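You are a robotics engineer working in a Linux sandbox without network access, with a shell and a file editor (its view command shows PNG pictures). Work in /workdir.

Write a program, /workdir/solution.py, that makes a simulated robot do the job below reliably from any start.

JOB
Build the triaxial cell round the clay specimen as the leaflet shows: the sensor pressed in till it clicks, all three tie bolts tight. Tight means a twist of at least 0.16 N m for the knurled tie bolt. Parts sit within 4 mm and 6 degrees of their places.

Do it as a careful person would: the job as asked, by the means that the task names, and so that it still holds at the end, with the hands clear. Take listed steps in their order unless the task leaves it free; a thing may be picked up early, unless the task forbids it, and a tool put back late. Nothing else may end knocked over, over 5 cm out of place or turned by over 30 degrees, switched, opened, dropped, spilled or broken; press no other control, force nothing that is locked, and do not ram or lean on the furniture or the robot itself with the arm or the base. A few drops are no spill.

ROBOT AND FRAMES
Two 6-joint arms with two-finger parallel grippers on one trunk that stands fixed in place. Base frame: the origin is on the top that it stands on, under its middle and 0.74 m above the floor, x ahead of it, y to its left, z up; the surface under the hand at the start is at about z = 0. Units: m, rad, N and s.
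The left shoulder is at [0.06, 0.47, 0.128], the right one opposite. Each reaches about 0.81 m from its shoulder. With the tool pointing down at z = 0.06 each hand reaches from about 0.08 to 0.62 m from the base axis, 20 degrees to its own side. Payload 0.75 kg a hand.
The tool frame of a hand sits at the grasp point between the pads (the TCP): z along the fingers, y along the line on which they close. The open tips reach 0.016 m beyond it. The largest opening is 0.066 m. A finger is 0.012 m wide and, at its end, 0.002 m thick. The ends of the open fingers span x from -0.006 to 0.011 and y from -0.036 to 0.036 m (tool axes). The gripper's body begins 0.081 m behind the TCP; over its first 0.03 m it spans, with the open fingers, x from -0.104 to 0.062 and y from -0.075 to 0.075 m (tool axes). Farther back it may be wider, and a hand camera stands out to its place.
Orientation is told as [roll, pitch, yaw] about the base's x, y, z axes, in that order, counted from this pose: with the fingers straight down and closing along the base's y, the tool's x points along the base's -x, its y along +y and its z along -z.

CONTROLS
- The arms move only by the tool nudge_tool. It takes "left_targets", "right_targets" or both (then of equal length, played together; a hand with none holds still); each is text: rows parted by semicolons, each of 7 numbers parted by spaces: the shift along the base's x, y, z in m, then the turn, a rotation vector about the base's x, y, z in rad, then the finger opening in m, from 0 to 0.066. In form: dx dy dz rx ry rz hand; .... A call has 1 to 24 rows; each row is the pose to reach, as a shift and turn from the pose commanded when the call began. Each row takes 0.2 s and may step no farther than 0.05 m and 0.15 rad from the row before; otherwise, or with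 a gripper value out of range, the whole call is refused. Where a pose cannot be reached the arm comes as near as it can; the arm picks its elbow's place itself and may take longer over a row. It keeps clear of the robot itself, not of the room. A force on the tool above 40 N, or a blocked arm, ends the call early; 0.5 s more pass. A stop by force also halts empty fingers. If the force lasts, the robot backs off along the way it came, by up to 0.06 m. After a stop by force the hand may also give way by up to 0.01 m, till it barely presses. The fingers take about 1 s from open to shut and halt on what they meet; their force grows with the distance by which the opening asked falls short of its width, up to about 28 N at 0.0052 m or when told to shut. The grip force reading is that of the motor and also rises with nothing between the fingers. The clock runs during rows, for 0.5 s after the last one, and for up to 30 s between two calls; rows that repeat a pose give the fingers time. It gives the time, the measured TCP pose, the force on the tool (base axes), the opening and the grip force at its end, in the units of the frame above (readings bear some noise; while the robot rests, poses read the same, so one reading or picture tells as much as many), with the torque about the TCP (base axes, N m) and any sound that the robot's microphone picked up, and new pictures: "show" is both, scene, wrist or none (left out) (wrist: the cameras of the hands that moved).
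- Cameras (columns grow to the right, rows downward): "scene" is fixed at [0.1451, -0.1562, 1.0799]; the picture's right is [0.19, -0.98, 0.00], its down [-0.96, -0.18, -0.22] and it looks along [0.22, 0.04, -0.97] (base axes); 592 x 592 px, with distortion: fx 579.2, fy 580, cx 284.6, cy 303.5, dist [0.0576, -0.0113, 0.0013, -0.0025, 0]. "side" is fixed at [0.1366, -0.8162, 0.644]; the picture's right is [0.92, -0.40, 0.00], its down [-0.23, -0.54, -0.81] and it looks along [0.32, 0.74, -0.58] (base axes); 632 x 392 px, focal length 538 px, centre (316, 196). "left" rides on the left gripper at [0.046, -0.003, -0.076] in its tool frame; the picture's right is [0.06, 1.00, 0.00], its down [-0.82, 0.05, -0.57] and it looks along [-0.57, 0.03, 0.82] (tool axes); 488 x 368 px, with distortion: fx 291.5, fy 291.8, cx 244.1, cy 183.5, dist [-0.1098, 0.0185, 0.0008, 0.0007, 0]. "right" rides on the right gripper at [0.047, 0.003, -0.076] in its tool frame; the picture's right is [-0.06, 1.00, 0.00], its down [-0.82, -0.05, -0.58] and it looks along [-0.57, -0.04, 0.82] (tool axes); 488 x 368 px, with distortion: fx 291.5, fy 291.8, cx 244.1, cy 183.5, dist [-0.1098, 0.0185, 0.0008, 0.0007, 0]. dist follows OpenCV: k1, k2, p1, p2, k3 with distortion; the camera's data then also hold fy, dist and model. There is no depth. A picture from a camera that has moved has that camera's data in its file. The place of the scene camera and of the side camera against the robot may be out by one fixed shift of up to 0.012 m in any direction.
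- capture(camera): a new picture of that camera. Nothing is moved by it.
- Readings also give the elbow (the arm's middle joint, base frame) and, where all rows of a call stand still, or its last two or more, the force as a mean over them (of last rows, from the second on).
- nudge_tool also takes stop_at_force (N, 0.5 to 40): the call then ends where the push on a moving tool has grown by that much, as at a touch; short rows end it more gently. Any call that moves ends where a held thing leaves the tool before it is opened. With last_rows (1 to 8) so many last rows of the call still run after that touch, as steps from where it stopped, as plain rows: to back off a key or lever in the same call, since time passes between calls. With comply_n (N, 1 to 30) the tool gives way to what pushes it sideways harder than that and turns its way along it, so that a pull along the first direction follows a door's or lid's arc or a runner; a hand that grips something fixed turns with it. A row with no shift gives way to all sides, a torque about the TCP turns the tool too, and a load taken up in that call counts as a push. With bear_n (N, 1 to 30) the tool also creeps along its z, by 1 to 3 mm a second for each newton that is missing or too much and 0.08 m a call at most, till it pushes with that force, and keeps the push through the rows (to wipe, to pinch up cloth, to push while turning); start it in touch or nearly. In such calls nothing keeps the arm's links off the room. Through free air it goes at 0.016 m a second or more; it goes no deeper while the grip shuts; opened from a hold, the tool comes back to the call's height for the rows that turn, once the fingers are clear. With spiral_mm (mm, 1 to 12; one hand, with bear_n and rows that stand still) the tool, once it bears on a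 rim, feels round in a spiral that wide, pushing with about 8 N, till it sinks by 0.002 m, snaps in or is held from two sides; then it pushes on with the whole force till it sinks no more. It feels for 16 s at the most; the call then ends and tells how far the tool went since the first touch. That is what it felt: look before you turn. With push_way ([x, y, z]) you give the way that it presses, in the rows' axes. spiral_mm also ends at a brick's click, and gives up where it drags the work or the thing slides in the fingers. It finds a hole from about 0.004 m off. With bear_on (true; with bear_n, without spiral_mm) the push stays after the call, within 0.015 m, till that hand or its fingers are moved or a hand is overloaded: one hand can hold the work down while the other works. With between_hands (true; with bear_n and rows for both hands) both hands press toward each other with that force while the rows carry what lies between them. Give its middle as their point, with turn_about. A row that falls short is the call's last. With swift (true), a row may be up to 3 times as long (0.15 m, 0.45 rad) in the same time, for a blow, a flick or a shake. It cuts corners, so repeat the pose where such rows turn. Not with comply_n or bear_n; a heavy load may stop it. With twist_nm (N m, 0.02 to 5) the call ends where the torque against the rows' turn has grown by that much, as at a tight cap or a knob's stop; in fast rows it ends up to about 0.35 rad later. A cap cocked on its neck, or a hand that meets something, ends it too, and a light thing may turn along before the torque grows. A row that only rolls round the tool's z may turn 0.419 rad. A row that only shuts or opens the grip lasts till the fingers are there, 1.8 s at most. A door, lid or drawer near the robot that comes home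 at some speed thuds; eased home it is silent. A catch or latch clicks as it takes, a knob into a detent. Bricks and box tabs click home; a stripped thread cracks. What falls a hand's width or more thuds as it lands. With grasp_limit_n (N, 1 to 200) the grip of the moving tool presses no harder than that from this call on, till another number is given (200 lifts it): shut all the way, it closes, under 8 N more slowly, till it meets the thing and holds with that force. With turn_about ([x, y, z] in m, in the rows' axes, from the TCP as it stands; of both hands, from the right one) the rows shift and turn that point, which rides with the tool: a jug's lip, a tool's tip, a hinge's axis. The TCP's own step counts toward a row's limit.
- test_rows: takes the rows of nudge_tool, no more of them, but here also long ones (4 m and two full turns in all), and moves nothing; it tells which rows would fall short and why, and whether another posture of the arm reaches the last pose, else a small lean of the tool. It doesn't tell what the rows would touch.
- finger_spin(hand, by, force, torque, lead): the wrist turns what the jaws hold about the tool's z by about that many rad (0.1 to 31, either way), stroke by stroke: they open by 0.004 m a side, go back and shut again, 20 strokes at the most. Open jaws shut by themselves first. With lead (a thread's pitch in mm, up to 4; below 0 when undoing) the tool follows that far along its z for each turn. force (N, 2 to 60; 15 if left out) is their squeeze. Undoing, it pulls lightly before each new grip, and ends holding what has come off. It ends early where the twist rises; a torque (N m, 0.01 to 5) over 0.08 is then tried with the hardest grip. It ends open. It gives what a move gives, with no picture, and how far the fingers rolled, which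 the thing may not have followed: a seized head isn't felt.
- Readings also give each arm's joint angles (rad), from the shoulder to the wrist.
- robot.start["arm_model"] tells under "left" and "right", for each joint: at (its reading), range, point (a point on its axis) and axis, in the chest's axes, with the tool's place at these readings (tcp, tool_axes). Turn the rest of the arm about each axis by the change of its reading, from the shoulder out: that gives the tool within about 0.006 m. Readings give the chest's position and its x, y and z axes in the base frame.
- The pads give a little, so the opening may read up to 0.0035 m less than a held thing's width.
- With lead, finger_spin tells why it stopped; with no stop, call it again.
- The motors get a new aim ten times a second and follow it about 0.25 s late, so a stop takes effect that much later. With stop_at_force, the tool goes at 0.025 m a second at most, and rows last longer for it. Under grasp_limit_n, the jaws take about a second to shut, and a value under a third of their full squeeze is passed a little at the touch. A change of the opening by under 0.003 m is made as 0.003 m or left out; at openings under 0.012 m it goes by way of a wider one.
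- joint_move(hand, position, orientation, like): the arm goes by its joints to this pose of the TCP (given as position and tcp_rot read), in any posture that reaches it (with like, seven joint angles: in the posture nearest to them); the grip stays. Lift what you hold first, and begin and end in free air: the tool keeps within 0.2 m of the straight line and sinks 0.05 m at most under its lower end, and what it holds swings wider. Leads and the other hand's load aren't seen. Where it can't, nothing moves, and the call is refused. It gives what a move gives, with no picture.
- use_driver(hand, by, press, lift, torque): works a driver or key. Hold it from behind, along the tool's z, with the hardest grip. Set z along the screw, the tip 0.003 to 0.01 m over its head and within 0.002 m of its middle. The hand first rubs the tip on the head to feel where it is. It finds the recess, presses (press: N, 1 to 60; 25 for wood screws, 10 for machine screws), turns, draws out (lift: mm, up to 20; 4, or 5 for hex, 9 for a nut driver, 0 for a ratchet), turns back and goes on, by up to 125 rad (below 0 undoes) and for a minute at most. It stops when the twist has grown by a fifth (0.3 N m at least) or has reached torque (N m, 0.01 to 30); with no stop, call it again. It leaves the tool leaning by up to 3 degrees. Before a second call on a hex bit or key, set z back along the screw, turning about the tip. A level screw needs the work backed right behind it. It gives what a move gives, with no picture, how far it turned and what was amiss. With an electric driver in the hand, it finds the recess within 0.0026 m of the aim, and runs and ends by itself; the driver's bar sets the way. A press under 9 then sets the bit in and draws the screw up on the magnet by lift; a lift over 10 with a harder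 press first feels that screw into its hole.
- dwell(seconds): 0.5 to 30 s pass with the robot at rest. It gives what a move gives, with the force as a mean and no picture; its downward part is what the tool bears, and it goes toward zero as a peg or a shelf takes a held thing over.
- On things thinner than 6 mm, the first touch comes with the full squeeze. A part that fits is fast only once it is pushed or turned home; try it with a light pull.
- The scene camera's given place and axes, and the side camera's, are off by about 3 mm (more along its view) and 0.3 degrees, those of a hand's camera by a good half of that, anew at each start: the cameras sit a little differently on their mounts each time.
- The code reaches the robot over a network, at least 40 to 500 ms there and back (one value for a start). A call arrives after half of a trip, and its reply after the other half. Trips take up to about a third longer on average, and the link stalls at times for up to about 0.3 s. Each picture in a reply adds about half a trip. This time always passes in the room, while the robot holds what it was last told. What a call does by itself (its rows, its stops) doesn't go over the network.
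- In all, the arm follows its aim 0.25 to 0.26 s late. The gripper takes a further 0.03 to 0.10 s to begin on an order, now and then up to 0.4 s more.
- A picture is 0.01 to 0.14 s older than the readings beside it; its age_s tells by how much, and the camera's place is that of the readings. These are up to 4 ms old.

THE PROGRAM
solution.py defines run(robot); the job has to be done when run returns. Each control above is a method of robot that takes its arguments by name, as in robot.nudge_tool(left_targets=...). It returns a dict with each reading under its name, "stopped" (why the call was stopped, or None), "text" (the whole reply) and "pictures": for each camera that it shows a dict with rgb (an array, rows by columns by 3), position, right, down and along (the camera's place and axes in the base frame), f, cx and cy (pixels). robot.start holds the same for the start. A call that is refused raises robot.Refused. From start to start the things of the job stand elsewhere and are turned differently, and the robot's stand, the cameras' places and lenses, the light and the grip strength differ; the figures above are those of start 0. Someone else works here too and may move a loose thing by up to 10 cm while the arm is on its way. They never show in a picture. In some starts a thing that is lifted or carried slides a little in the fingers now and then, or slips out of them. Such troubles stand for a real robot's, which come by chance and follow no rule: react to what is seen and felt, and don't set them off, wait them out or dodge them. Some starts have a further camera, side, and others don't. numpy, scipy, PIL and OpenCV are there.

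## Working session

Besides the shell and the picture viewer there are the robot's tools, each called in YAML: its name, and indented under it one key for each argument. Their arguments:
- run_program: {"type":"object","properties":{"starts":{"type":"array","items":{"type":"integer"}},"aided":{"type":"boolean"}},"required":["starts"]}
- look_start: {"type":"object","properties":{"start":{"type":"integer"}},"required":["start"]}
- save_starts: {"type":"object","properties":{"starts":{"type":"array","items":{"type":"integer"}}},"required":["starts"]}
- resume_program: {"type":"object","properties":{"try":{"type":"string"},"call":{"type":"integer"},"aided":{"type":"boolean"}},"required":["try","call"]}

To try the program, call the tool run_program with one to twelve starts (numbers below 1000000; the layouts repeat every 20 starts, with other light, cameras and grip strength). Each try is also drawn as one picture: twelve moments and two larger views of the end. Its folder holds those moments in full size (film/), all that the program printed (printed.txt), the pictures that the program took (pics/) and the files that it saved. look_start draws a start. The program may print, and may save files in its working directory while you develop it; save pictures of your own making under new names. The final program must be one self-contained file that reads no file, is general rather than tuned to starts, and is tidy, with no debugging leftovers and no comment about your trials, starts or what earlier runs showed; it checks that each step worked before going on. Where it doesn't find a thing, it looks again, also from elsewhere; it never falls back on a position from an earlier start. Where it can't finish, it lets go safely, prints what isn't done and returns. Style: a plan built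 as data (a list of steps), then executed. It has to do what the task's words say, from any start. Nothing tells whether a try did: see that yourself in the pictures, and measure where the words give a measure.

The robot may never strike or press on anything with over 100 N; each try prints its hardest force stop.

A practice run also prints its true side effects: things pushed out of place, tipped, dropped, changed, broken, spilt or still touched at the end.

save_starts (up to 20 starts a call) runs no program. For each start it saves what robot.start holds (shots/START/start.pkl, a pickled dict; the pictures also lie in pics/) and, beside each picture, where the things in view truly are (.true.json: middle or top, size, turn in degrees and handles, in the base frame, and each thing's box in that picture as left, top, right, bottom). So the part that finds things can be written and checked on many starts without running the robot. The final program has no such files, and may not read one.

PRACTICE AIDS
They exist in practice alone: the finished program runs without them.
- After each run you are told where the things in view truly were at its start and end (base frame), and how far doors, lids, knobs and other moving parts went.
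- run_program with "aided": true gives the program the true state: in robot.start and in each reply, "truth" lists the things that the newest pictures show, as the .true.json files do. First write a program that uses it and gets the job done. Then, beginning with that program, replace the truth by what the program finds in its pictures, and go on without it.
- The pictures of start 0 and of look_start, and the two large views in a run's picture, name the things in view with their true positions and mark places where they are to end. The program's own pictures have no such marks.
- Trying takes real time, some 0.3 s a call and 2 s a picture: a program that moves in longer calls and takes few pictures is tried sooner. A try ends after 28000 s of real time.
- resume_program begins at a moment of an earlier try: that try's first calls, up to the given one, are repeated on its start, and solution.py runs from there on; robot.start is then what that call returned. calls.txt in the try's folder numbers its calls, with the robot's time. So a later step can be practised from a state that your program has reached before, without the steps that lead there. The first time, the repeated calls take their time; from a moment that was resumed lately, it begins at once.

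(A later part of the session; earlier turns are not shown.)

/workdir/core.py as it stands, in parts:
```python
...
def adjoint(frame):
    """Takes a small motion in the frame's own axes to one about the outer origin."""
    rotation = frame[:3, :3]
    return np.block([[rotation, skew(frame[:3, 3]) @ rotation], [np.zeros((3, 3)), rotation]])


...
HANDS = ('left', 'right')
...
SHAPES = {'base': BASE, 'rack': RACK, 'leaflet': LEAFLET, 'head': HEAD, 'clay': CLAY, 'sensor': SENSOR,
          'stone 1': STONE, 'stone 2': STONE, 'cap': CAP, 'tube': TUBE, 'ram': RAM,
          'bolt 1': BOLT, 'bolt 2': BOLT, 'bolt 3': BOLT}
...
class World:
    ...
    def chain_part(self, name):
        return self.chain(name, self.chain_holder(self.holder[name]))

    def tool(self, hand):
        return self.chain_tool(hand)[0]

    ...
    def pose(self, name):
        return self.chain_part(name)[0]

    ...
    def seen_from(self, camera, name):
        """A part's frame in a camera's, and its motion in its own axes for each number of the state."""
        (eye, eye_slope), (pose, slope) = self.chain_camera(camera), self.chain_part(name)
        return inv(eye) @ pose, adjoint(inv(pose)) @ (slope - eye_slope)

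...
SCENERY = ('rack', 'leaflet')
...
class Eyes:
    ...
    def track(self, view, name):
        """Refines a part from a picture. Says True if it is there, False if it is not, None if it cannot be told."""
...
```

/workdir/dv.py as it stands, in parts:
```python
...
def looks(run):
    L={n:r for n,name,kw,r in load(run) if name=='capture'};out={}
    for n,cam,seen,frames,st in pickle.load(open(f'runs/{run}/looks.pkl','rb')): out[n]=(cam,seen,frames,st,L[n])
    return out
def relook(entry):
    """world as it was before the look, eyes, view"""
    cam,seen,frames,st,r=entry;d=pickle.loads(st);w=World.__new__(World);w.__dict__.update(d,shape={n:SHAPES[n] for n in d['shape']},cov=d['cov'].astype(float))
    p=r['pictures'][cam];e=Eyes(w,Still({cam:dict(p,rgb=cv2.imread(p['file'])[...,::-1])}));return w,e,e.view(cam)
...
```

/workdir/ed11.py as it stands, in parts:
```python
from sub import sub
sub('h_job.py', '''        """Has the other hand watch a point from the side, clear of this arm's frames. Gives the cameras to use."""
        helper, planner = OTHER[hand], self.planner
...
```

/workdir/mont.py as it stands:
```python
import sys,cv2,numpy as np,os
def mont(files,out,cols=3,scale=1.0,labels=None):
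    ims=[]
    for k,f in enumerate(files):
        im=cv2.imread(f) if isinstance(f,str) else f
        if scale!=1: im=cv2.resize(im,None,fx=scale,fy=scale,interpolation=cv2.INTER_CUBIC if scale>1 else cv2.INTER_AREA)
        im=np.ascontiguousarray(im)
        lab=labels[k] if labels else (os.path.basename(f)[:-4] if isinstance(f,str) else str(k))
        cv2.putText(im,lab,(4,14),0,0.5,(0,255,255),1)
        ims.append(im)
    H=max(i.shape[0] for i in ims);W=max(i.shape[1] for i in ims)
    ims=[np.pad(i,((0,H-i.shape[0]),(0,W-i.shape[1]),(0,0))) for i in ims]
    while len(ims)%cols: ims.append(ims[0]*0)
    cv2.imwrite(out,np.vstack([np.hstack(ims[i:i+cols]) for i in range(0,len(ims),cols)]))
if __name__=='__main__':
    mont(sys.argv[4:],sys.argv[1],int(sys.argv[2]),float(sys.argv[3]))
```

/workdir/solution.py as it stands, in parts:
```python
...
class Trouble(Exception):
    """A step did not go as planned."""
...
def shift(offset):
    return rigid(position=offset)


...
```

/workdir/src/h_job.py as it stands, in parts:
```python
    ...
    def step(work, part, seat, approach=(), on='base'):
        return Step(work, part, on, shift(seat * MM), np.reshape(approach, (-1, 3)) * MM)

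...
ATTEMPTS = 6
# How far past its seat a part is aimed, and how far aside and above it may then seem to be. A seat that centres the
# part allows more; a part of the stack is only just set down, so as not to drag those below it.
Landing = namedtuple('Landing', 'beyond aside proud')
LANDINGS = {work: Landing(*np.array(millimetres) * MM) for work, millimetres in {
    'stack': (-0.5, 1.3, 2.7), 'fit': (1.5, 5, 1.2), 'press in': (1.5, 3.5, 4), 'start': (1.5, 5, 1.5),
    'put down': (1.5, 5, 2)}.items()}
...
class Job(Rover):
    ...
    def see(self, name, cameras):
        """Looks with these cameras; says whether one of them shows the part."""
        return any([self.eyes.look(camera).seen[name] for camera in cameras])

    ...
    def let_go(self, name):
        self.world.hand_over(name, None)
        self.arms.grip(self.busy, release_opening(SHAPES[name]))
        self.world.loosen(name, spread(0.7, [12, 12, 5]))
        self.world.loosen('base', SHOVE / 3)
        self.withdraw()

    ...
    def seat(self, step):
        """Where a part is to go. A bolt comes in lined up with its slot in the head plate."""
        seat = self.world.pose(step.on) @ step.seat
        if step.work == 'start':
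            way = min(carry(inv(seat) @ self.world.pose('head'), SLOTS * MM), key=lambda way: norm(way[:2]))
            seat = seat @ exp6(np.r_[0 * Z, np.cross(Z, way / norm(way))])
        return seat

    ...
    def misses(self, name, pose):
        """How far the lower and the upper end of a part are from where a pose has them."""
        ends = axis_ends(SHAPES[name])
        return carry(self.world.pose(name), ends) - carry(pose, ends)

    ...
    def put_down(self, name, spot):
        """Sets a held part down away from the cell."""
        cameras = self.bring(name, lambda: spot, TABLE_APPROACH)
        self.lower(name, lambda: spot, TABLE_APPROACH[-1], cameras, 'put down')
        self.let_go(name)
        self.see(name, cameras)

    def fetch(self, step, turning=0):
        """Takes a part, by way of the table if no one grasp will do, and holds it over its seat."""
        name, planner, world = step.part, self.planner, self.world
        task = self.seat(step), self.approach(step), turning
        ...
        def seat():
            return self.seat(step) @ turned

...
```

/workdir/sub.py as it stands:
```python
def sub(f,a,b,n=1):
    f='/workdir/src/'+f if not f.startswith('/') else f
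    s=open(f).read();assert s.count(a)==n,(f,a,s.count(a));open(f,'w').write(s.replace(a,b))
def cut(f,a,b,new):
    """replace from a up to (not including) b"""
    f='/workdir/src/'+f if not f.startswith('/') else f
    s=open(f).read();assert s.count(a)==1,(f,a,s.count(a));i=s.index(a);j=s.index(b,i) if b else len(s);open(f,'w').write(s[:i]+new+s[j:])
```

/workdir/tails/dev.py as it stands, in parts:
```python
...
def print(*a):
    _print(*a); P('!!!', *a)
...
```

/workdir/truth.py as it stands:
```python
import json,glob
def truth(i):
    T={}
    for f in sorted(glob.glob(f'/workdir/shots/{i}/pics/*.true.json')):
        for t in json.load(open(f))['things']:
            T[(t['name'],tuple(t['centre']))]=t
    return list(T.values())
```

run_program:
  starts: [600,601,602,604,606,607,610,611,612,615,616,619]
  aided: false

```text
start 600: the program ran to its end; ended at 2399 s after 1092 calls; force stops 0; side effects: none; picture: runs/033_start600/film.png
truly, at the start (base frame, m): triaxial cell base middle [0.457, -0.101, 0.021], turned 176.0 degrees; porous stone middle [0.239, -0.092, 0.004], turned 119.0 degrees; clay specimen middle [0.32, 0.24, 0.035], turned -28.0 degrees; porous stone middle [0.295, -0.016, 0.004], turned 157.0 degrees; loading cap middle [0.247, 0.26, 0.008], turned 69.0 degrees; clear tube middle [0.404, 0.082, 0.066], turned -60.0 degrees; head plate middle [0.485, 0.267, 0.018], turned -127.0 degrees; loading ram middle [0.209, -0.146, 0.038], turned -76.0 degrees; pressure sensor middle [0.192, -0.293, 0.012], turned 92.0 degrees; knurled tie bolt middle [0.494, -0.294, 0.095], turned -96.0 degrees; knurled tie bolt middle [0.486, -0.374, 0.095], turned -96.0 degrees; knurled tie bolt middle [0.477, -0.453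, 0.095], turned -96.0 degrees; bolt rack middle [0.444, -0.37, 0.024], turned -96.0 degrees; leaflet middle [0.708, -0.154, 0.133], turned -93.0 degrees
truly, at the end (base frame, m): triaxial cell base middle [0.457, -0.101, 0.021], turned 175.0 degrees; porous stone middle [0.456, -0.128, 0.046], turned -66.0 degrees; clay specimen middle [0.457, -0.13, 0.085], turned -83.0 degrees; porous stone middle [0.457, -0.13, 0.124], turned 113.0 degrees; loading cap middle [0.456, -0.13, 0.136], turned 15.0 degrees; clear tube middle [0.455, -0.129, 0.09], turned -74.0 degrees; head plate middle [0.455, -0.128, 0.168], turned 175.0 degrees; loading ram middle [0.455, -0.129, 0.181], turned -101.0 degrees; pressure sensor middle [0.463, -0.018, 0.054], turned 105.0 degrees; knurled tie bolt middle [0.451, -0.174, 0.111], turned -59.0 degrees; knurled tie bolt middle [0.496, -0.108, 0.111], turned -10.0 degrees; knurled tie bolt middle [0.417, -0.102, 0.111], turned -3.0 degrees; bolt rack middle [0.444, -0.37, 0.024], turned -96.0 degrees
stack cap: the cap is not where it was
The cell is built.

start 601: the program ran to its end; ended at 2480 s after 1061 calls; force stops 0; side effects: none; picture: runs/033_start601/film.png
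truly, at the start (base frame, m): triaxial cell base middle [0.36, -0.037, 0.021], turned -84.0 degrees; porous stone middle [0.554, 0.004, 0.004], turned 177.0 degrees; clay specimen middle [0.1, 0.067, 0.035], turned 108.0 degrees; porous stone middle [0.491, 0.138, 0.004], turned -120.0 degrees; loading cap middle [0.162, 0.081, 0.008], turned 22.0 degrees; clear tube middle [0.12, 0.163, 0.066], turned -160.0 degrees; head plate middle [0.352, 0.355, 0.018], turned 100.0 degrees; loading ram middle [0.521, -0.058, 0.038], turned 175.0 degrees; pressure sensor middle [0.581, -0.353, 0.012], turned 134.0 degrees; knurled tie bolt middle [0.461, -0.29, 0.095], turned -117.0 degrees; knurled tie bolt middle [0.424, -0.361, 0.095], turned -117.0 degrees; knurled tie bolt middle [0.387, -0.432, 0.095], turned -117.0 degrees; bolt rack middle [0.387, -0.342, 0.024], turned -117.0 degrees
truly, at the end (base frame, m): triaxial cell base middle [0.36, -0.037, 0.021], turned -83.0 degrees; porous stone middle [0.386, -0.035, 0.046], turned -176.0 degrees; clay specimen middle [0.388, -0.034, 0.085], turned 25.0 degrees; porous stone middle [0.386, -0.034, 0.124], turned -133.0 degrees; loading cap middle [0.388, -0.034, 0.136], turned -71.0 degrees; clear tube middle [0.386, -0.034, 0.09], turned 157.0 degrees; head plate middle [0.387, -0.034, 0.168], turned 37.0 degrees; loading ram middle [0.387, -0.034, 0.181], turned 130.0 degrees; pressure sensor middle [0.277, -0.047, 0.054], turned -175.0 degrees; knurled tie bolt middle [0.432, -0.029, 0.111], turned 5.0 degrees; knurled tie bolt middle [0.359, 0.003, 0.111], turned -66.0 degrees; knurled tie bolt middle [0.368, -0.076, 0.111], turned -23.0 degrees; bolt rack middle [0.387, -0.342, 0.024], turned -117.0 degrees
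The cell is built.

start 602: the program ran to its end; ended at 2403 s after 1070 calls; force stops 0; side effects: none; picture: runs/033_start602/film.png
truly, at the start (base frame, m): triaxial cell base middle [0.414, -0.072, 0.021], turned -78.0 degrees; porous stone middle [0.149, -0.066, 0.004], turned -172.0 degrees; clay specimen middle [0.239, -0.109, 0.035], turned 3.0 degrees; porous stone middle [0.216, -0.043, 0.004], turned -22.0 degrees; loading cap middle [0.195, 0.157, 0.008], turned -55.0 degrees; clear tube middle [0.49, 0.122, 0.066], turned -17.0 degrees; head plate middle [0.526, 0.261, 0.018], turned 19.0 degrees; loading ram middle [0.587, -0.403, 0.038], turned 66.0 degrees; pressure sensor middle [0.18, -0.259, 0.012], turned 114.0 degrees; knurled tie bolt middle [0.444, -0.305, 0.095], turned -89.0 degrees; knurled tie bolt middle [0.446, -0.385, 0.095], turned -89.0 degrees; knurled tie bolt middle [0.448, -0.465, 0.095], turned -89.0 degrees; bolt rack middle [0.404, -0.386, 0.024], turned -89.0 degrees; leaflet middle [0.682, -0.096, 0.133], turned -89.0 degrees
truly, at the end (base frame, m): triaxial cell base middle [0.414, -0.072, 0.021], turned -78.0 degrees; porous stone middle [0.44, -0.065, 0.046], turned 160.0 degrees; clay specimen middle [0.44, -0.067, 0.085], turned -5.0 degrees; porous stone middle [0.442, -0.066, 0.124], turned -1.0 degrees; loading cap middle [0.441, -0.066, 0.136], turned -122.0 degrees; clear tube middle [0.44, -0.066, 0.09], turned -65.0 degrees; head plate middle [0.44, -0.067, 0.168], turned 42.0 degrees; loading ram middle [0.44, -0.067, 0.181], turned 98.0 degrees; pressure sensor middle [0.333, -0.09, 0.054], turned 171.0 degrees; knurled tie bolt middle [0.485, -0.057, 0.111], turned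 -27.0 degrees; knurled tie bolt middle [0.409, -0.032, 0.111], turned 13.0 degrees; knurled tie bolt middle [0.426, -0.11, 0.111], turned -18.0 degrees; bolt rack middle [0.404, -0.386, 0.024], turned -89.0 degrees
The cell is built.

start 604: the program ran to its end; ended at 2173 s after 967 calls; force stops 0; side effects: none; picture: runs/033_start604/film.png
truly, at the start (base frame, m): triaxial cell base middle [0.333, -0.1, 0.021], turned -90.0 degrees; porous stone middle [0.485, -0.045, 0.004], turned 171.0 degrees; clay specimen middle [0.487, 0.211, 0.035], turned -140.0 degrees; porous stone middle [0.111, -0.004, 0.004], turned 155.0 degrees; loading cap middle [0.219, 0.071, 0.008], turned 123.0 degrees; clear tube middle [0.294, 0.083, 0.066], turned 171.0 degrees; head plate middle [0.251, 0.27, 0.018], turned -73.0 degrees; loading ram middle [0.489, -0.138, 0.038], turned -169.0 degrees; pressure sensor middle [0.171, -0.155, 0.012], turned 163.0 degrees; knurled tie bolt middle [0.361, -0.317, 0.095], turned -103.0 degrees; knurled tie bolt middle [0.343, -0.395, 0.095], turned -103.0 degrees; knurled tie bolt middle [0.324, -0.473, 0.095], turned -103.0 degrees; bolt rack middle [0.302, -0.386, 0.024], turned -103.0 degrees; leaflet middle [0.654, -0.075, 0.133], turned -92.0 degrees
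truly, at the end (base frame, m): triaxial cell base middle [0.333, -0.1, 0.021], turned -90.0 degrees; porous stone middle [0.36, -0.096, 0.124], turned 161.0 degrees; clay specimen middle [0.361, -0.097, 0.085], turned 170.0 degrees; porous stone middle [0.36, -0.099, 0.046], turned 124.0 degrees; loading cap middle [0.361, -0.1, 0.136], turned -98.0 degrees; clear tube middle [0.36, -0.099, 0.09], turned -169.0 degrees; head plate middle [0.36, -0.1, 0.168], turned 30.0 degrees; loading ram middle [0.36, -0.1, 0.181], turned 130.0 degrees; pressure sensor middle [0.25, -0.1, 0.054], turned -180.0 degrees; knurled tie bolt middle [0.406, -0.1, 0.111], turned -101.0 degrees; knurled tie bolt middle [0.337, -0.06, 0.111], turned -52.0 degrees; knurled tie bolt middle [0.337, -0.14, 0.111], turned 107.0 degrees; bolt rack middle [0.302, -0.386, 0.024], turned -103.0 degrees
press in sensor: the sensor is not where it was
stack cap: the cap does not sit true
The cell is built.

start 606: the program ran to its end; ended at 2755 s after 1244 calls; force stops 0; side effects: none; picture: runs/033_start606/film.png
truly, at the start (base frame, m): triaxial cell base middle [0.474, -0.037, 0.021], turned 4.0 degrees; porous stone middle [0.306, -0.075, 0.004], turned 31.0 degrees; clay specimen middle [0.284, 0.164, 0.035], turned 159.0 degrees; porous stone middle [0.444, 0.157, 0.004], turned -60.0 degrees; loading cap middle [0.514, 0.124, 0.008], turned 84.0 degrees; clear tube middle [0.268, 0.021, 0.066], turned 123.0 degrees; head plate middle [0.458, 0.358, 0.018], turned -13.0 degrees; loading ram middle [0.496, -0.329, 0.038], turned -137.0 degrees; pressure sensor middle [0.473, -0.268, 0.012], turned -133.0 degrees; knurled tie bolt middle [0.388, -0.253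, 0.095], turned -113.0 degrees; knurled tie bolt middle [0.357, -0.327, 0.095], turned -113.0 degrees; knurled tie bolt middle [0.326, -0.401, 0.095], turned -113.0 degrees; bolt rack middle [0.319, -0.311, 0.024], turned -113.0 degrees
truly, at the end (base frame, m): triaxial cell base middle [0.474, -0.037, 0.021], turned 4.0 degrees; porous stone middle [0.471, -0.011, 0.124], turned -34.0 degrees; clay specimen middle [0.472, -0.012, 0.085], turned -157.0 degrees; porous stone middle [0.472, -0.01, 0.046], turned 2.0 degrees; loading cap middle [0.472, -0.012, 0.136], turned 98.0 degrees; clear tube middle [0.472, -0.011, 0.09], turned 82.0 degrees; head plate middle [0.473, -0.011, 0.168], turned 4.0 degrees; loading ram middle [0.473, -0.01, 0.181], turned -154.0 degrees; pressure sensor middle [0.48, -0.12, 0.054], turned 77.0 degrees; knurled tie bolt middle [0.469, 0.035, 0.111], turned -5.0 degrees; knurled tie bolt middle [0.434, -0.036, 0.111], turned -88.0 degrees; knurled tie bolt middle [0.514, -0.031, 0.111], turned -103.0 degrees; bolt rack middle [0.319, -0.311, 0.024], turned -113.0 degrees
stack stone 1: the stone 1 is not where it was
start bolt 3: the bolt 3 has left the hand
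The cell is built.

start 607: the program ran to its end; ended at 2327 s after 1010 calls; force stops 0; side effects: none; picture: runs/033_start607/film.png
truly, at the start (base frame, m): triaxial cell base middle [0.322, -0.016, 0.021], turned -110.0 degrees; porous stone middle [0.036, 0.111, 0.004], turned 17.0 degrees; clay specimen middle [0.113, 0.25, 0.035], turned -114.0 degrees; porous stone middle [0.106, 0.047, 0.004], turned -5.0 degrees; loading cap middle [0.178, 0.403, 0.008], turned 105.0 degrees; clear tube middle [0.452, 0.176, 0.066], turned -71.0 degrees; head plate middle [0.281, 0.202, 0.018], turned 78.0 degrees; loading ram middle [0.241, -0.251, 0.038], turned 115.0 degrees; pressure sensor middle [0.5, -0.036, 0.012], turned -154.0 degrees; knurled tie bolt middle [0.483, -0.21, 0.095], turned -89.0 degrees; knurled tie bolt middle [0.484, -0.29, 0.095], turned -89.0 degrees; knurled tie bolt middle [0.485, -0.37, 0.095], turned -89.0 degrees; bolt rack middle [0.443, -0.291, 0.024], turned -89.0 degrees; leaflet middle [0.659, 0.006, 0.133], turned -94.0 degrees
truly, at the end (base frame, m): triaxial cell base middle [0.322, -0.017, 0.021], turned -111.0 degrees; porous stone middle [0.347, -0.026, 0.124], turned -4.0 degrees; clay specimen middle [0.348, -0.027, 0.085], turned -124.0 degrees; porous stone middle [0.348, -0.026, 0.046], turned -96.0 degrees; loading cap middle [0.348, -0.026, 0.136], turned -56.0 degrees; clear tube middle [0.347, -0.026, 0.09], turned -91.0 degrees; head plate middle [0.347, -0.026, 0.168], turned 9.0 degrees; loading ram middle [0.347, -0.026, 0.181], turned 104.0 degrees; pressure sensor middle [0.245, 0.013, 0.054], turned -42.0 degrees; knurled tie bolt middle [0.39, -0.043, 0.111], turned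 8.0 degrees; knurled tie bolt middle [0.34, 0.019, 0.111], turned 13.0 degrees; knurled tie bolt middle [0.311, -0.055, 0.111], turned 10.0 degrees
The cell is built.

start 610: the program ran to its end; ended at 2057 s after 962 calls; force stops 0; side effects: none; picture: runs/033_start610/film.png
truly, at the start (base frame, m): triaxial cell base middle [0.333, -0.1, 0.021], turned -90.0 degrees; porous stone middle [0.509, -0.094, 0.004], turned 102.0 degrees; clay specimen middle [0.155, 0.249, 0.035], turned 32.0 degrees; porous stone middle [0.351, 0.128, 0.004], turned -98.0 degrees; loading cap middle [0.061, 0.098, 0.008], turned -162.0 degrees; clear tube middle [0.264, 0.076, 0.066], turned -86.0 degrees; head plate middle [0.516, 0.269, 0.018], turned 170.0 degrees; loading ram middle [0.197, -0.136, 0.038], turned 172.0 degrees; pressure sensor middle [0.311, -0.288, 0.012], turned 171.0 degrees; knurled tie bolt middle [0.483, -0.296, 0.095], turned -98.0 degrees; knurled tie bolt middle [0.471, -0.376, 0.095], turned -98.0 degrees; knurled tie bolt middle [0.46, -0.455, 0.095], turned -98.0 degrees; bolt rack middle [0.43, -0.37, 0.024], turned -98.0 degrees; leaflet middle [0.654, -0.168, 0.133], turned -91.0 degrees
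truly, at the end (base frame, m): triaxial cell base middle [0.333, -0.1, 0.021], turned -90.0 degrees; porous stone middle [0.358, -0.101, 0.046], turned 122.0 degrees; clay specimen middle [0.361, -0.099, 0.085], turned 111.0 degrees; porous stone middle [0.36, -0.099, 0.124], turned -79.0 degrees; loading cap middle [0.36, -0.1, 0.136], turned -83.0 degrees; clear tube middle [0.36, -0.1, 0.09], turned -96.0 degrees; head plate middle [0.36, -0.1, 0.168], turned 150.0 degrees; loading ram middle [0.36, -0.101, 0.181], turned 152.0 degrees; pressure sensor middle [0.25, -0.1, 0.054], turned -160.0 degrees; knurled tie bolt middle [0.406, -0.1, 0.111], turned -66.0 degrees; knurled tie bolt middle [0.337, -0.06, 0.111], turned 8.0 degrees; knurled tie bolt middle [0.337, -0.14, 0.111], turned -29.0 degrees; bolt rack middle [0.43, -0.37, 0.024], turned -98.0 degrees
The cell is built.

start 611: the program ran to its end; ended at 1915 s after 943 calls; force stops 0; side effects: none; picture: runs/033_start611/film.png
truly, at the start (base frame, m): triaxial cell base middle [0.297, -0.092, 0.021], turned -84.0 degrees; porous stone middle [0.143, 0.042, 0.004], turned 175.0 degrees; clay specimen middle [0.493, 0.058, 0.035], turned 3.0 degrees; porous stone middle [0.34, 0.307, 0.004], turned 124.0 degrees; loading cap middle [0.23, 0.177, 0.008], turned 30.0 degrees; clear tube middle [0.475, 0.133, 0.066], turned 7.0 degrees; head plate middle [0.449, 0.271, 0.018], turned 82.0 degrees; loading ram middle [0.441, -0.143, 0.038], turned 10.0 degrees; pressure sensor middle [0.483, -0.401, 0.012], turned -63.0 degrees; knurled tie bolt middle [0.37, -0.306, 0.095], turned -101.0 degrees; knurled tie bolt middle [0.354, -0.385, 0.095], turned -101.0 degrees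; knurled tie bolt middle [0.339, -0.463, 0.095], turned -101.0 degrees; bolt rack middle [0.314, -0.376, 0.024], turned -101.0 degrees; leaflet middle [0.652, -0.193, 0.133], turned -86.0 degrees
truly, at the end (base frame, m): triaxial cell base middle [0.297, -0.092, 0.021], turned -84.0 degrees; porous stone middle [0.324, -0.09, 0.046], turned -180.0 degrees; clay specimen middle [0.324, -0.09, 0.085], turned -31.0 degrees; porous stone middle [0.324, -0.089, 0.124], turned 39.0 degrees; loading cap middle [0.324, -0.09, 0.136], turned 56.0 degrees; clear tube middle [0.324, -0.09, 0.09], turned -46.0 degrees; head plate middle [0.324, -0.09, 0.168], turned 36.0 degrees; loading ram middle [0.324, -0.09, 0.181], turned -23.0 degrees; pressure sensor middle [0.214, -0.101, 0.054], turned 97.0 degrees; knurled tie bolt middle [0.37, -0.085, 0.111], turned -114.0 degrees; knurled tie bolt middle [0.297, -0.052, 0.111], turned -54.0 degrees; knurled tie bolt middle [0.305, -0.131, 0.111], turned -15.0 degrees; bolt rack middle [0.314, -0.376, 0.024], turned -101.0 degrees
The cell is built.

start 612: the program ran to its end; ended at 2183 s after 958 calls; force stops 0; side effects: none; picture: runs/033_start612/film.png
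truly, at the start (base frame, m): triaxial cell base middle [0.312, -0.081, 0.021], turned -88.0 degrees; porous stone middle [0.233, 0.087, 0.004], turned 79.0 degrees; clay specimen middle [0.497, -0.101, 0.035], turned 126.0 degrees; porous stone middle [0.219, 0.254, 0.004], turned -115.0 degrees; loading cap middle [0.128, -0.013, 0.008], turned 69.0 degrees; clear tube middle [0.416, 0.109, 0.066], turned -69.0 degrees; head plate middle [0.49, 0.245, 0.018], turned 120.0 degrees; loading ram middle [0.337, -0.459, 0.046], turned -45.0 degrees; pressure sensor middle [0.506, -0.219, 0.012], turned 59.0 degrees; knurled tie bolt middle [0.431, -0.289, 0.095], turned -97.0 degrees; knurled tie bolt middle [0.422, -0.369, 0.095], turned -97.0 degrees; knurled tie bolt middle [0.412, -0.449, 0.095], turned -97.0 degrees; bolt rack middle [0.381, -0.364, 0.024], turned -97.0 degrees; leaflet middle [0.686, -0.099, 0.133], turned -90.0 degrees
truly, at the end (base frame, m): triaxial cell base middle [0.312, -0.081, 0.021], turned -88.0 degrees; porous stone middle [0.339, -0.081, 0.124], turned 31.0 degrees; clay specimen middle [0.338, -0.081, 0.085], turned 138.0 degrees; porous stone middle [0.338, -0.08, 0.046], turned 110.0 degrees; loading cap middle [0.34, -0.081, 0.136], turned 1.0 degrees; clear tube middle [0.339, -0.08, 0.09], turned -97.0 degrees; head plate middle [0.339, -0.081, 0.168], turned 32.0 degrees; loading ram middle [0.339, -0.08, 0.181], turned -12.0 degrees; pressure sensor middle [0.228, -0.084, 0.054], turned 102.0 degrees; knurled tie bolt middle [0.384, -0.079, 0.111], turned -98.0 degrees; knurled tie bolt middle [0.314, -0.042, 0.111], turned 3.0 degrees; knurled tie bolt middle [0.317, -0.121, 0.111], turned -18.0 degrees; bolt rack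 middle [0.381, -0.364, 0.024], turned -97.0 degrees
stack stone 1: the stone 1 is not where it was
The cell is built.

start 615: the program ran to its end; ended at 1841 s after 874 calls; force stops 0; side effects: none; picture: runs/033_start615/film.png
truly, at the start (base frame, m): triaxial cell base middle [0.201, -0.012, 0.021], turned -82.0 degrees; porous stone middle [0.356, -0.074, 0.004], turned -177.0 degrees; clay specimen middle [0.391, 0.254, 0.035], turned -67.0 degrees; porous stone middle [0.335, 0.4, 0.004], turned -77.0 degrees; loading cap middle [0.427, 0.318, 0.008], turned 151.0 degrees; clear tube middle [0.474, -0.128, 0.066], turned 138.0 degrees; head plate middle [0.495, 0.11, 0.018], turned 165.0 degrees; loading ram middle [0.549, -0.123, 0.038], turned 3.0 degrees; pressure sensor middle [0.351, -0.26, 0.012], turned -124.0 degrees; knurled tie bolt middle [0.506, -0.246, 0.095], turned -90.0 degrees; knurled tie bolt middle [0.505, -0.326, 0.095], turned -90.0 degrees; knurled tie bolt middle [0.505, -0.406, 0.095], turned -90.0 degrees
truly, at the end (base frame, m): triaxial cell base middle [0.201, -0.012, 0.021], turned -82.0 degrees; porous stone middle [0.228, -0.008, 0.046], turned -130.0 degrees; clay specimen middle [0.228, -0.011, 0.085], turned -107.0 degrees; porous stone middle [0.228, -0.009, 0.124], turned -148.0 degrees; clear tube middle [0.228, -0.009, 0.09], turned -154.0 degrees; head plate middle [0.228, -0.009, 0.168], turned 158.0 degrees; loading ram middle [0.228, -0.009, 0.181], turned 16.0 degrees; pressure sensor middle [0.119, -0.024, 0.054], turned -146.0 degrees; knurled tie bolt middle [0.273, -0.003, 0.111], turned -26.0 degrees; knurled tie bolt middle [0.199, 0.028, 0.111], turned -12.0 degrees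; knurled tie bolt middle [0.21, -0.051, 0.111], turned -12.0 degrees
The cell is built.

start 616: the program ran to its end; ended at 2281 s after 992 calls; force stops 0; side effects: none; picture: runs/033_start616/film.png
truly, at the start (base frame, m): triaxial cell base middle [0.339, -0.089, 0.021], turned -90.0 degrees; porous stone middle [0.092, -0.038, 0.004], turned 97.0 degrees; clay specimen middle [0.502, -0.01, 0.035], turned 130.0 degrees; porous stone middle [0.457, 0.163, 0.004], turned -153.0 degrees; loading cap middle [0.146, 0.218, 0.008], turned 169.0 degrees; clear tube middle [0.278, 0.072, 0.066], turned -100.0 degrees; head plate middle [0.294, 0.24, 0.018], turned 144.0 degrees; loading ram middle [0.513, -0.156, 0.038], turned -144.0 degrees; pressure sensor middle [0.291, -0.272, 0.012], turned -68.0 degrees; knurled tie bolt middle [0.507, -0.289, 0.095], turned -106.0 degrees; knurled tie bolt middle [0.486, -0.366, 0.095], turned -106.0 degrees; knurled tie bolt middle [0.464, -0.443, 0.095], turned -106.0 degrees; bolt rack middle [0.446, -0.355, 0.024], turned -106.0 degrees; leaflet middle [0.671, -0.118, 0.133], turned -89.0 degrees
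truly, at the end (base frame, m): triaxial cell base middle [0.339, -0.089, 0.021], turned -90.0 degrees; porous stone middle [0.365, -0.089, 0.046], turned 39.0 degrees; clay specimen middle [0.365, -0.09, 0.085], turned 129.0 degrees; porous stone middle [0.366, -0.089, 0.124], turned -141.0 degrees; loading cap middle [0.364, -0.089, 0.136], turned 120.0 degrees; clear tube middle [0.365, -0.088, 0.09], turned -61.0 degrees; head plate middle [0.365, -0.089, 0.168], turned 151.0 degrees; loading ram middle [0.365, -0.089, 0.181], turned 177.0 degrees; pressure sensor middle [0.255, -0.09, 0.054], turned 83.0 degrees; knurled tie bolt middle [0.411, -0.089, 0.111], turned -50.0 degrees; knurled tie bolt middle [0.342, -0.049, 0.111], turned -51.0 degrees; knurled tie bolt middle [0.342, -0.129, 0.111], turned -29.0 degrees; bolt rack middle [0.446, -0.355, 0.024], turned -106.0 degrees
fit tube: the tube does not sit true
The cell is built.

start 619: the program ran to its end; ended at 2628 s after 1225 calls; force stops 0; side effects: none; picture: runs/033_start619/film.png
truly, at the start (base frame, m): triaxial cell base middle [0.424, -0.047, 0.021], turned -95.0 degrees; porous stone middle [0.519, 0.346, 0.004], turned 26.0 degrees; clay specimen middle [0.593, 0.217, 0.035], turned -129.0 degrees; porous stone middle [0.351, 0.337, 0.004], turned 100.0 degrees; loading cap middle [0.295, 0.142, 0.008], turned 128.0 degrees; clear tube middle [0.17, 0.215, 0.066], turned 36.0 degrees; head plate middle [0.45, 0.221, 0.018], turned 9.0 degrees; loading ram middle [0.238, -0.312, 0.038], turned 61.0 degrees; pressure sensor middle [0.412, -0.288, 0.02], turned 64.0 degrees; knurled tie bolt middle [0.515, -0.232, 0.095], turned -92.0 degrees; knurled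 tie bolt middle [0.513, -0.313, 0.095], turned -92.0 degrees; knurled tie bolt middle [0.511, -0.392, 0.095], turned -92.0 degrees; bolt rack middle [0.472, -0.311, 0.024], turned -92.0 degrees; leaflet middle [0.671, -0.118, 0.133], turned -87.0 degrees
truly, at the end (base frame, m): triaxial cell base middle [0.424, -0.047, 0.021], turned -95.0 degrees; porous stone middle [0.45, -0.048, 0.124], turned 31.0 degrees; clay specimen middle [0.45, -0.048, 0.085], turned -156.0 degrees; porous stone middle [0.45, -0.049, 0.046], turned 26.0 degrees; loading cap middle [0.45, -0.048, 0.136], turned 103.0 degrees; clear tube middle [0.451, -0.049, 0.09], turned 2.0 degrees; head plate middle [0.45, -0.049, 0.168], turned 25.0 degrees; loading ram middle [0.45, -0.05, 0.181], turned -4.0 degrees; pressure sensor middle [0.341, -0.04, 0.054], turned 40.0 degrees; knurled tie bolt middle [0.496, -0.053, 0.111], turned -4.0 degrees; knurled tie bolt middle [0.431, -0.007, 0.111], turned 5.0 degrees; knurled tie bolt middle [0.424, -0.087, 0.111], turned -38.0 degrees
press in sensor: the left arm was stopped on its way: stopped in row 8 (left hand): the held thing left the tool; the commanded pose is now the measured one
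The cell is built.
```

```bash
cd /workdir && cat > t43.py <<'E'
from dv import *
import sys
run,part=sys.argv[1],sys.argv[2];K=looks(run)
for n in range(int(sys.argv[3]),int(sys.argv[4])):
    if n not in K: continue
    w,e,v=relook(K[n]);cam=K[n][0]
    def state():
        P=inv(w.pose('base'))@w.pose(part);h=w.holder[part]
        s=''
        if h in HANDS:
            T=inv(w.pose('base'))@w.tool(h);s=f' tool {T[:3,3]*1000} part-tool {(P-T)[:3,3]*1000}'
        fr,sl=w.seen_from('scene',part);(pb,sb),(pp,sp)=w.chain_part('base'),w.chain_part(part);J=adjoint(inv(pp))@(sp-sb)
        return f'{P[:3,3]*1000} sd {np.sqrt(np.diag(J@w.cov@J.T))[:3]*1000}'+s
    a=state();out=[]
    for name in SHAPES:
        if name in w.shape and name not in SCENERY:
            b=(inv(w.pose('base'))@w.pose(part))[:3,3];r=e.track(v,name);d=((inv(w.pose('base'))@w.pose(part))[:3,3]-b)*1000
            if norm(d)>0.25 or name==part: out.append(f'{name}:{r}{d}')
    print(n,cam,a,'\n      ',*out,'->',state().split(' sd')[0])
E
python3 t43.py 032_start524 cap 192 242
```

```text
193 right [-171.6 -141.5   -0.2] sd [0.4 0.3 0.2] 
       cap:True[0. 0. 0.] -> [-171.6 -141.4   -0.2]
195 right [-171.6 -141.4   -0.2] sd [0.4 0.3 0.2] 
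       cap:True[0. 0. 0.] -> [-171.6 -141.4   -0.2]
199 right [-171.6 -141.4   -0.2] sd [0.4 0.3 0.2] 
       cap:True[0. 0. 0.] -> [-171.6 -141.3   -0.1]
203 right [-170.9 -141.4   50.3] sd [1.  1.  0.8] tool [-167.9 -144.    71.2] part-tool [ -3.    2.6 -20.9] 
       cap:True[-0.4  0.5  0.7] tube:True[-0.4  0.2  0.5] -> [-171.7 -140.7   51.5]
206 right [ -1.4  -0.6 157.8] sd [0.7 0.7 0.8] tool [ -1.4  -5.2 177.9] part-tool [  0.1   4.5 -20.1] 
       cap:True[0.  0.1 0.4] -> [ -1.2  -0.5 158.5]
207 left [ -1.2  -0.5 158.5] sd [0.4 0.4 0.5] tool [ -1.2  -5.2 178.2] part-tool [  0.1   4.7 -19.7] 
       cap:True[ 0.  -0.  -0.8] -> [ -1.1  -0.5 157.7]
209 right [  0.1   0.1 147. ] sd [0.5 0.5 0.5] tool [  0.1  -4.5 167.1] part-tool [  0.    4.6 -20.1] 
       cap:True[-0.   0.   0.3] -> [  0.1   0.2 147.4]
210 left [  0.1   0.2 147.4] sd [0.3 0.3 0.4] tool [  0.   -4.4 167.2] part-tool [  0.    4.6 -19.8] 
       cap:True[ 0.  -0.1 -0.3] -> [  0.1   0.1 147.1]
214 right [ -0.5  -0.  134.8] sd [0.6 0.6 0.6] tool [ -0.6  -4.6 154.8] part-tool [  0.    4.6 -20. ] 
       base:True[0.1 0.  0.3] cap:True[-0.   0.   0.2] -> [ -0.4   0.  135.3]
215 left [ -0.4   0.  135.3] sd [0.3 0.3 0.4] tool [ -0.4  -4.6 155.1] part-tool [  0.    4.6 -19.8] 
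       cap:True[-0.1 -0.1 -0.5] -> [ -0.4  -0.1 134.7]
217 right [ -0.1   0.4 129.4] sd [0.5 0.5 0.5] tool [ -0.2  -4.2 149.5] part-tool [  0.1   4.6 -20. ] 
       base:True[-0.1  0.1  0.3] cap:True[-0.   0.1  0.3] -> [ -0.2   0.7 129.9]
218 left [ -0.2   0.7 129.9] sd [0.3 0.3 0.4] tool [ -0.2  -4.  149.7] part-tool [  0.1   4.7 -19.8] 
       cap:None[0. 0. 0.] -> [ -0.2   0.7 129.9]
220 right [ -1.2   0.7 130.2] sd [0.4 0.4 0.5] tool [ -1.2  -4.1 149.9] part-tool [ -0.1   4.8 -19.8] 
       cap:True[-0.   0.   0.2] -> [ -1.2   0.6 130.4]
221 left [ -1.2   0.6 130.4] sd [0.3 0.3 0.4] tool [ -1.1  -4.2 150. ] part-tool [ -0.1   4.8 -19.6] 
       cap:None[0. 0. 0.] -> [ -1.2   0.6 130.5]
223 right [ -1.4   1.2 130. ] sd [0.4 0.4 0.5] tool [ -1.3  -3.6 149.5] part-tool [ -0.1   4.8 -19.5] 
       cap:True[-0.   0.3  0.3] -> [ -1.4   1.6 130.4]
224 left [ -1.4   1.6 130.4] sd [0.3 0.3 0.4] tool [ -1.3  -3.5 149.6] part-tool [ -0.1   5.2 -19.3] 
       cap:None[0. 0. 0.] -> [ -1.4   1.6 130.4]
228 right [  0.1  -0.5 135.8] sd [0.5 0.5 0.6] tool [  0.   -5.5 155.1] part-tool [  0.    5.  -19.3] 
       base:True[0.  0.1 0.6] cap:True[-0.   0.3  0.2] -> [  0.1   0.  136.4]
229 left [  0.1   0.  136.4] sd [0.3 0.3 0.4] tool [  0.1  -5.3 155.5] part-tool [  0.    5.3 -19.1] 
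       cap:True[-0.1 -0.6 -1.1] -> [ -0.   -0.6 135.3]
231 right [  0.9  -0.  129.8] sd [0.5 0.5 0.5] tool [  0.8  -5.4 149.5] part-tool [  0.1   5.4 -19.7] 
       cap:True[ 0.  -0.3  0.2] -> [  1.   -0.4 130.2]
232 left [  1.   -0.4 130.2] sd [0.3 0.3 0.4] tool [  0.9  -5.3 149.7] part-tool [  0.1   5.  -19.5] 
       cap:None[0. 0. 0.] -> [  1.   -0.4 130.2]
234 right [  0.4  -0.  130. ] sd [0.4 0.4 0.5] tool [  0.4  -5.1 149.5] part-tool [ -0.    5.1 -19.5] 
       base:True[ 0.1 -0.1  0.2] cap:True[ 0.  -0.1  0.1] -> [  0.6  -0.1 130.3]
235 left [  0.6  -0.1 130.3] sd [0.3 0.3 0.4] tool [  0.6  -5.1 149.6] part-tool [ -0.    5.  -19.4] 
       cap:True[-0.1 -0.3 -1. ] -> [  0.4  -0.5 129.3]
238 right [  0.4  -0.5 129.3] sd [0.8 0.8 0.8] 
       cap:True[-0.5 -0.1  0.3] -> [ -0.   -0.5 129.6]
239 left [ -0.   -0.5 129.6] sd [0.3 0.3 0.7] 
       cap:False[0. 0. 0.] -> [  0.   -0.5 129.6]
241 scene [  0.   -0.5 129.6] sd [0.3 0.3 0.7] 
       cap:None[0. 0. 0.] -> [  0.   -0.5 129.6]
```

```bash
cd /workdir && grep -n "" runs/033_start604/calls.txt | sed -n '190,290p' | cut -c1-70 | awk '{printf "%s | ", $0; if (NR%3==0) print ""}' | cut -c1-230 | head -40; ls runs/033_start604/pics | sed -n '140,150p'
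```

```text
190:190 425.6 s nudge_tool | 191:191 426.0 s capture | 192:192 428.5 s nudge_tool | 
193:193 428.9 s capture | 194:194 430.8 s nudge_tool | 195:195 432.5 s nudge_tool | 
196:196 435.4 s nudge_tool | 197:197 435.7 s capture | 198:198 441.8 s nudge_tool | 
199:199 443.7 s nudge_tool | 200:200 456.0 s nudge_tool | 201:201 461.7 s nudge_tool | 
202:202 465.1 s nudge_tool | 203:203 465.5 s capture | 204:204 466.1 s capture | 
205:205 468.5 s nudge_tool | 206:206 468.9 s capture | 207:207 469.6 s capture | 
208:208 472.0 s nudge_tool | 209:209 472.3 s capture | 210:210 472.9 s capture | 
211:211 475.3 s nudge_tool | 212:212 475.6 s capture | 213:213 476.3 s capture | 
214:214 478.2 s nudge_tool | 215:215 478.7 s capture | 216:216 479.3 s capture | 
217:217 481.1 s nudge_tool | 218:218 484.4 s nudge_tool | 219:219 484.8 s capture | 
220:220 485.4 s capture | 221:221 486.0 s capture | 222:222 491.9 s nudge_tool | 
223:223 492.3 s capture | 224:224 493.0 s capture | 225:225 501.1 s nudge_tool | 
226:226 503.0 s nudge_tool | 227:227 506.0 s nudge_tool | 228:228 506.4 s capture | 
229:229 509.6 s nudge_tool | 230:230 509.9 s capture | 231:231 512.3 s nudge_tool | 
232:232 512.7 s capture | 233:233 514.7 s nudge_tool | 234:234 516.7 s nudge_tool | 
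235:235 518.7 s nudge_tool | 236:236 519.1 s capture | 237:237 525.7 s nudge_tool | 
238:238 529.3 s nudge_tool | 239:239 534.7 s nudge_tool | 240:240 535.0 s capture | 
241:241 535.7 s capture | 242:242 538.0 s nudge_tool | 243:243 538.4 s capture | 
244:244 539.1 s capture | 245:245 541.5 s nudge_tool | 246:246 541.8 s capture | 
247:247 542.5 s capture | 248:248 544.9 s nudge_tool | 249:249 545.3 s capture | 
250:250 546.0 s capture | 251:251 548.3 s nudge_tool | 252:252 549.9 s nudge_tool | 
253:253 551.6 s nudge_tool | 254:254 552.0 s capture | 255:255 552.6 s capture | 
256:256 554.6 s nudge_tool | 257:257 555.0 s capture | 258:258 555.7 s capture | 
259:259 558.0 s nudge_tool | 260:260 558.4 s capture | 261:261 559.0 s capture | 
262:262 561.0 s nudge_tool | 263:263 562.6 s nudge_tool | 264:264 563.1 s capture | 
265:265 563.7 s capture | 266:266 566.0 s nudge_tool | 267:267 566.4 s capture | 
268:268 567.1 s capture | 269:269 569.0 s nudge_tool | 270:270 570.6 s nudge_tool | 
271:271 572.4 s nudge_tool | 272:272 572.7 s capture | 273:273 573.4 s capture | 
274:274 575.4 s nudge_tool | 275:275 575.7 s capture | 276:276 576.4 s capture | 
277:277 578.7 s nudge_tool | 278:278 579.1 s capture | 279:279 579.7 s capture | 
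280:280 581.8 s nudge_tool | 281:281 583.5 s nudge_tool | 282:282 583.8 s capture | 
283:283 584.5 s capture | 284:284 586.9 s nudge_tool | 285:285 587.2 s capture | 
286:286 587.9 s capture | 287:287 589.6 s nudge_tool | 288:288 592.9 s nudge_tool | 
289:289 593.2 s capture | 290:290 593.8 s capture | 
142_left.png
144_left.json
144_left.png
148_left.json
148_left.png
151_left.json
151_left.png
156_left.json
156_left.png
157_right.json
157_right.png
```

```bash
cd /workdir && cp -r src old/src_033 && cp solution.py old/solution_033.py && python3 - <<'E'
from sub import sub
h='h_job.py'
sub(h,"""# How far past its seat a part is aimed, and how far aside and above it may then seem to be. A seat that centres the
# part allows more; a part of the stack is only just set down, so as not to drag those below it.
""","""# How far past its seat a part is aimed, and how far aside and above it may then seem to be. A seat that centres the
# part allows more aside. A part of the stack is let go just over its seat, since a push would drag those below it.
""")
sub(h,"'stack': (-0.5, 1.3, 2.7)","'stack': (-1.3, 1.3, 3.5)")
sub(h,"""        self.let_go(name)
        if not self.see(name, cameras):
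            raise Trouble(f'the {name} is not to be seen on its seat')
""","""        self.let_go(name)
        if step.work == 'stack':
            self.world.value[name] = shift(-self.misses(name, seat())[0] * Z) @ self.world.pose(name)
        if not self.see(name, cameras):
            raise Trouble(f'the {name} is not to be seen on its seat')
""")
E
./mk "dict(cap=1500,last=5)"
```

```text
(no output)
```

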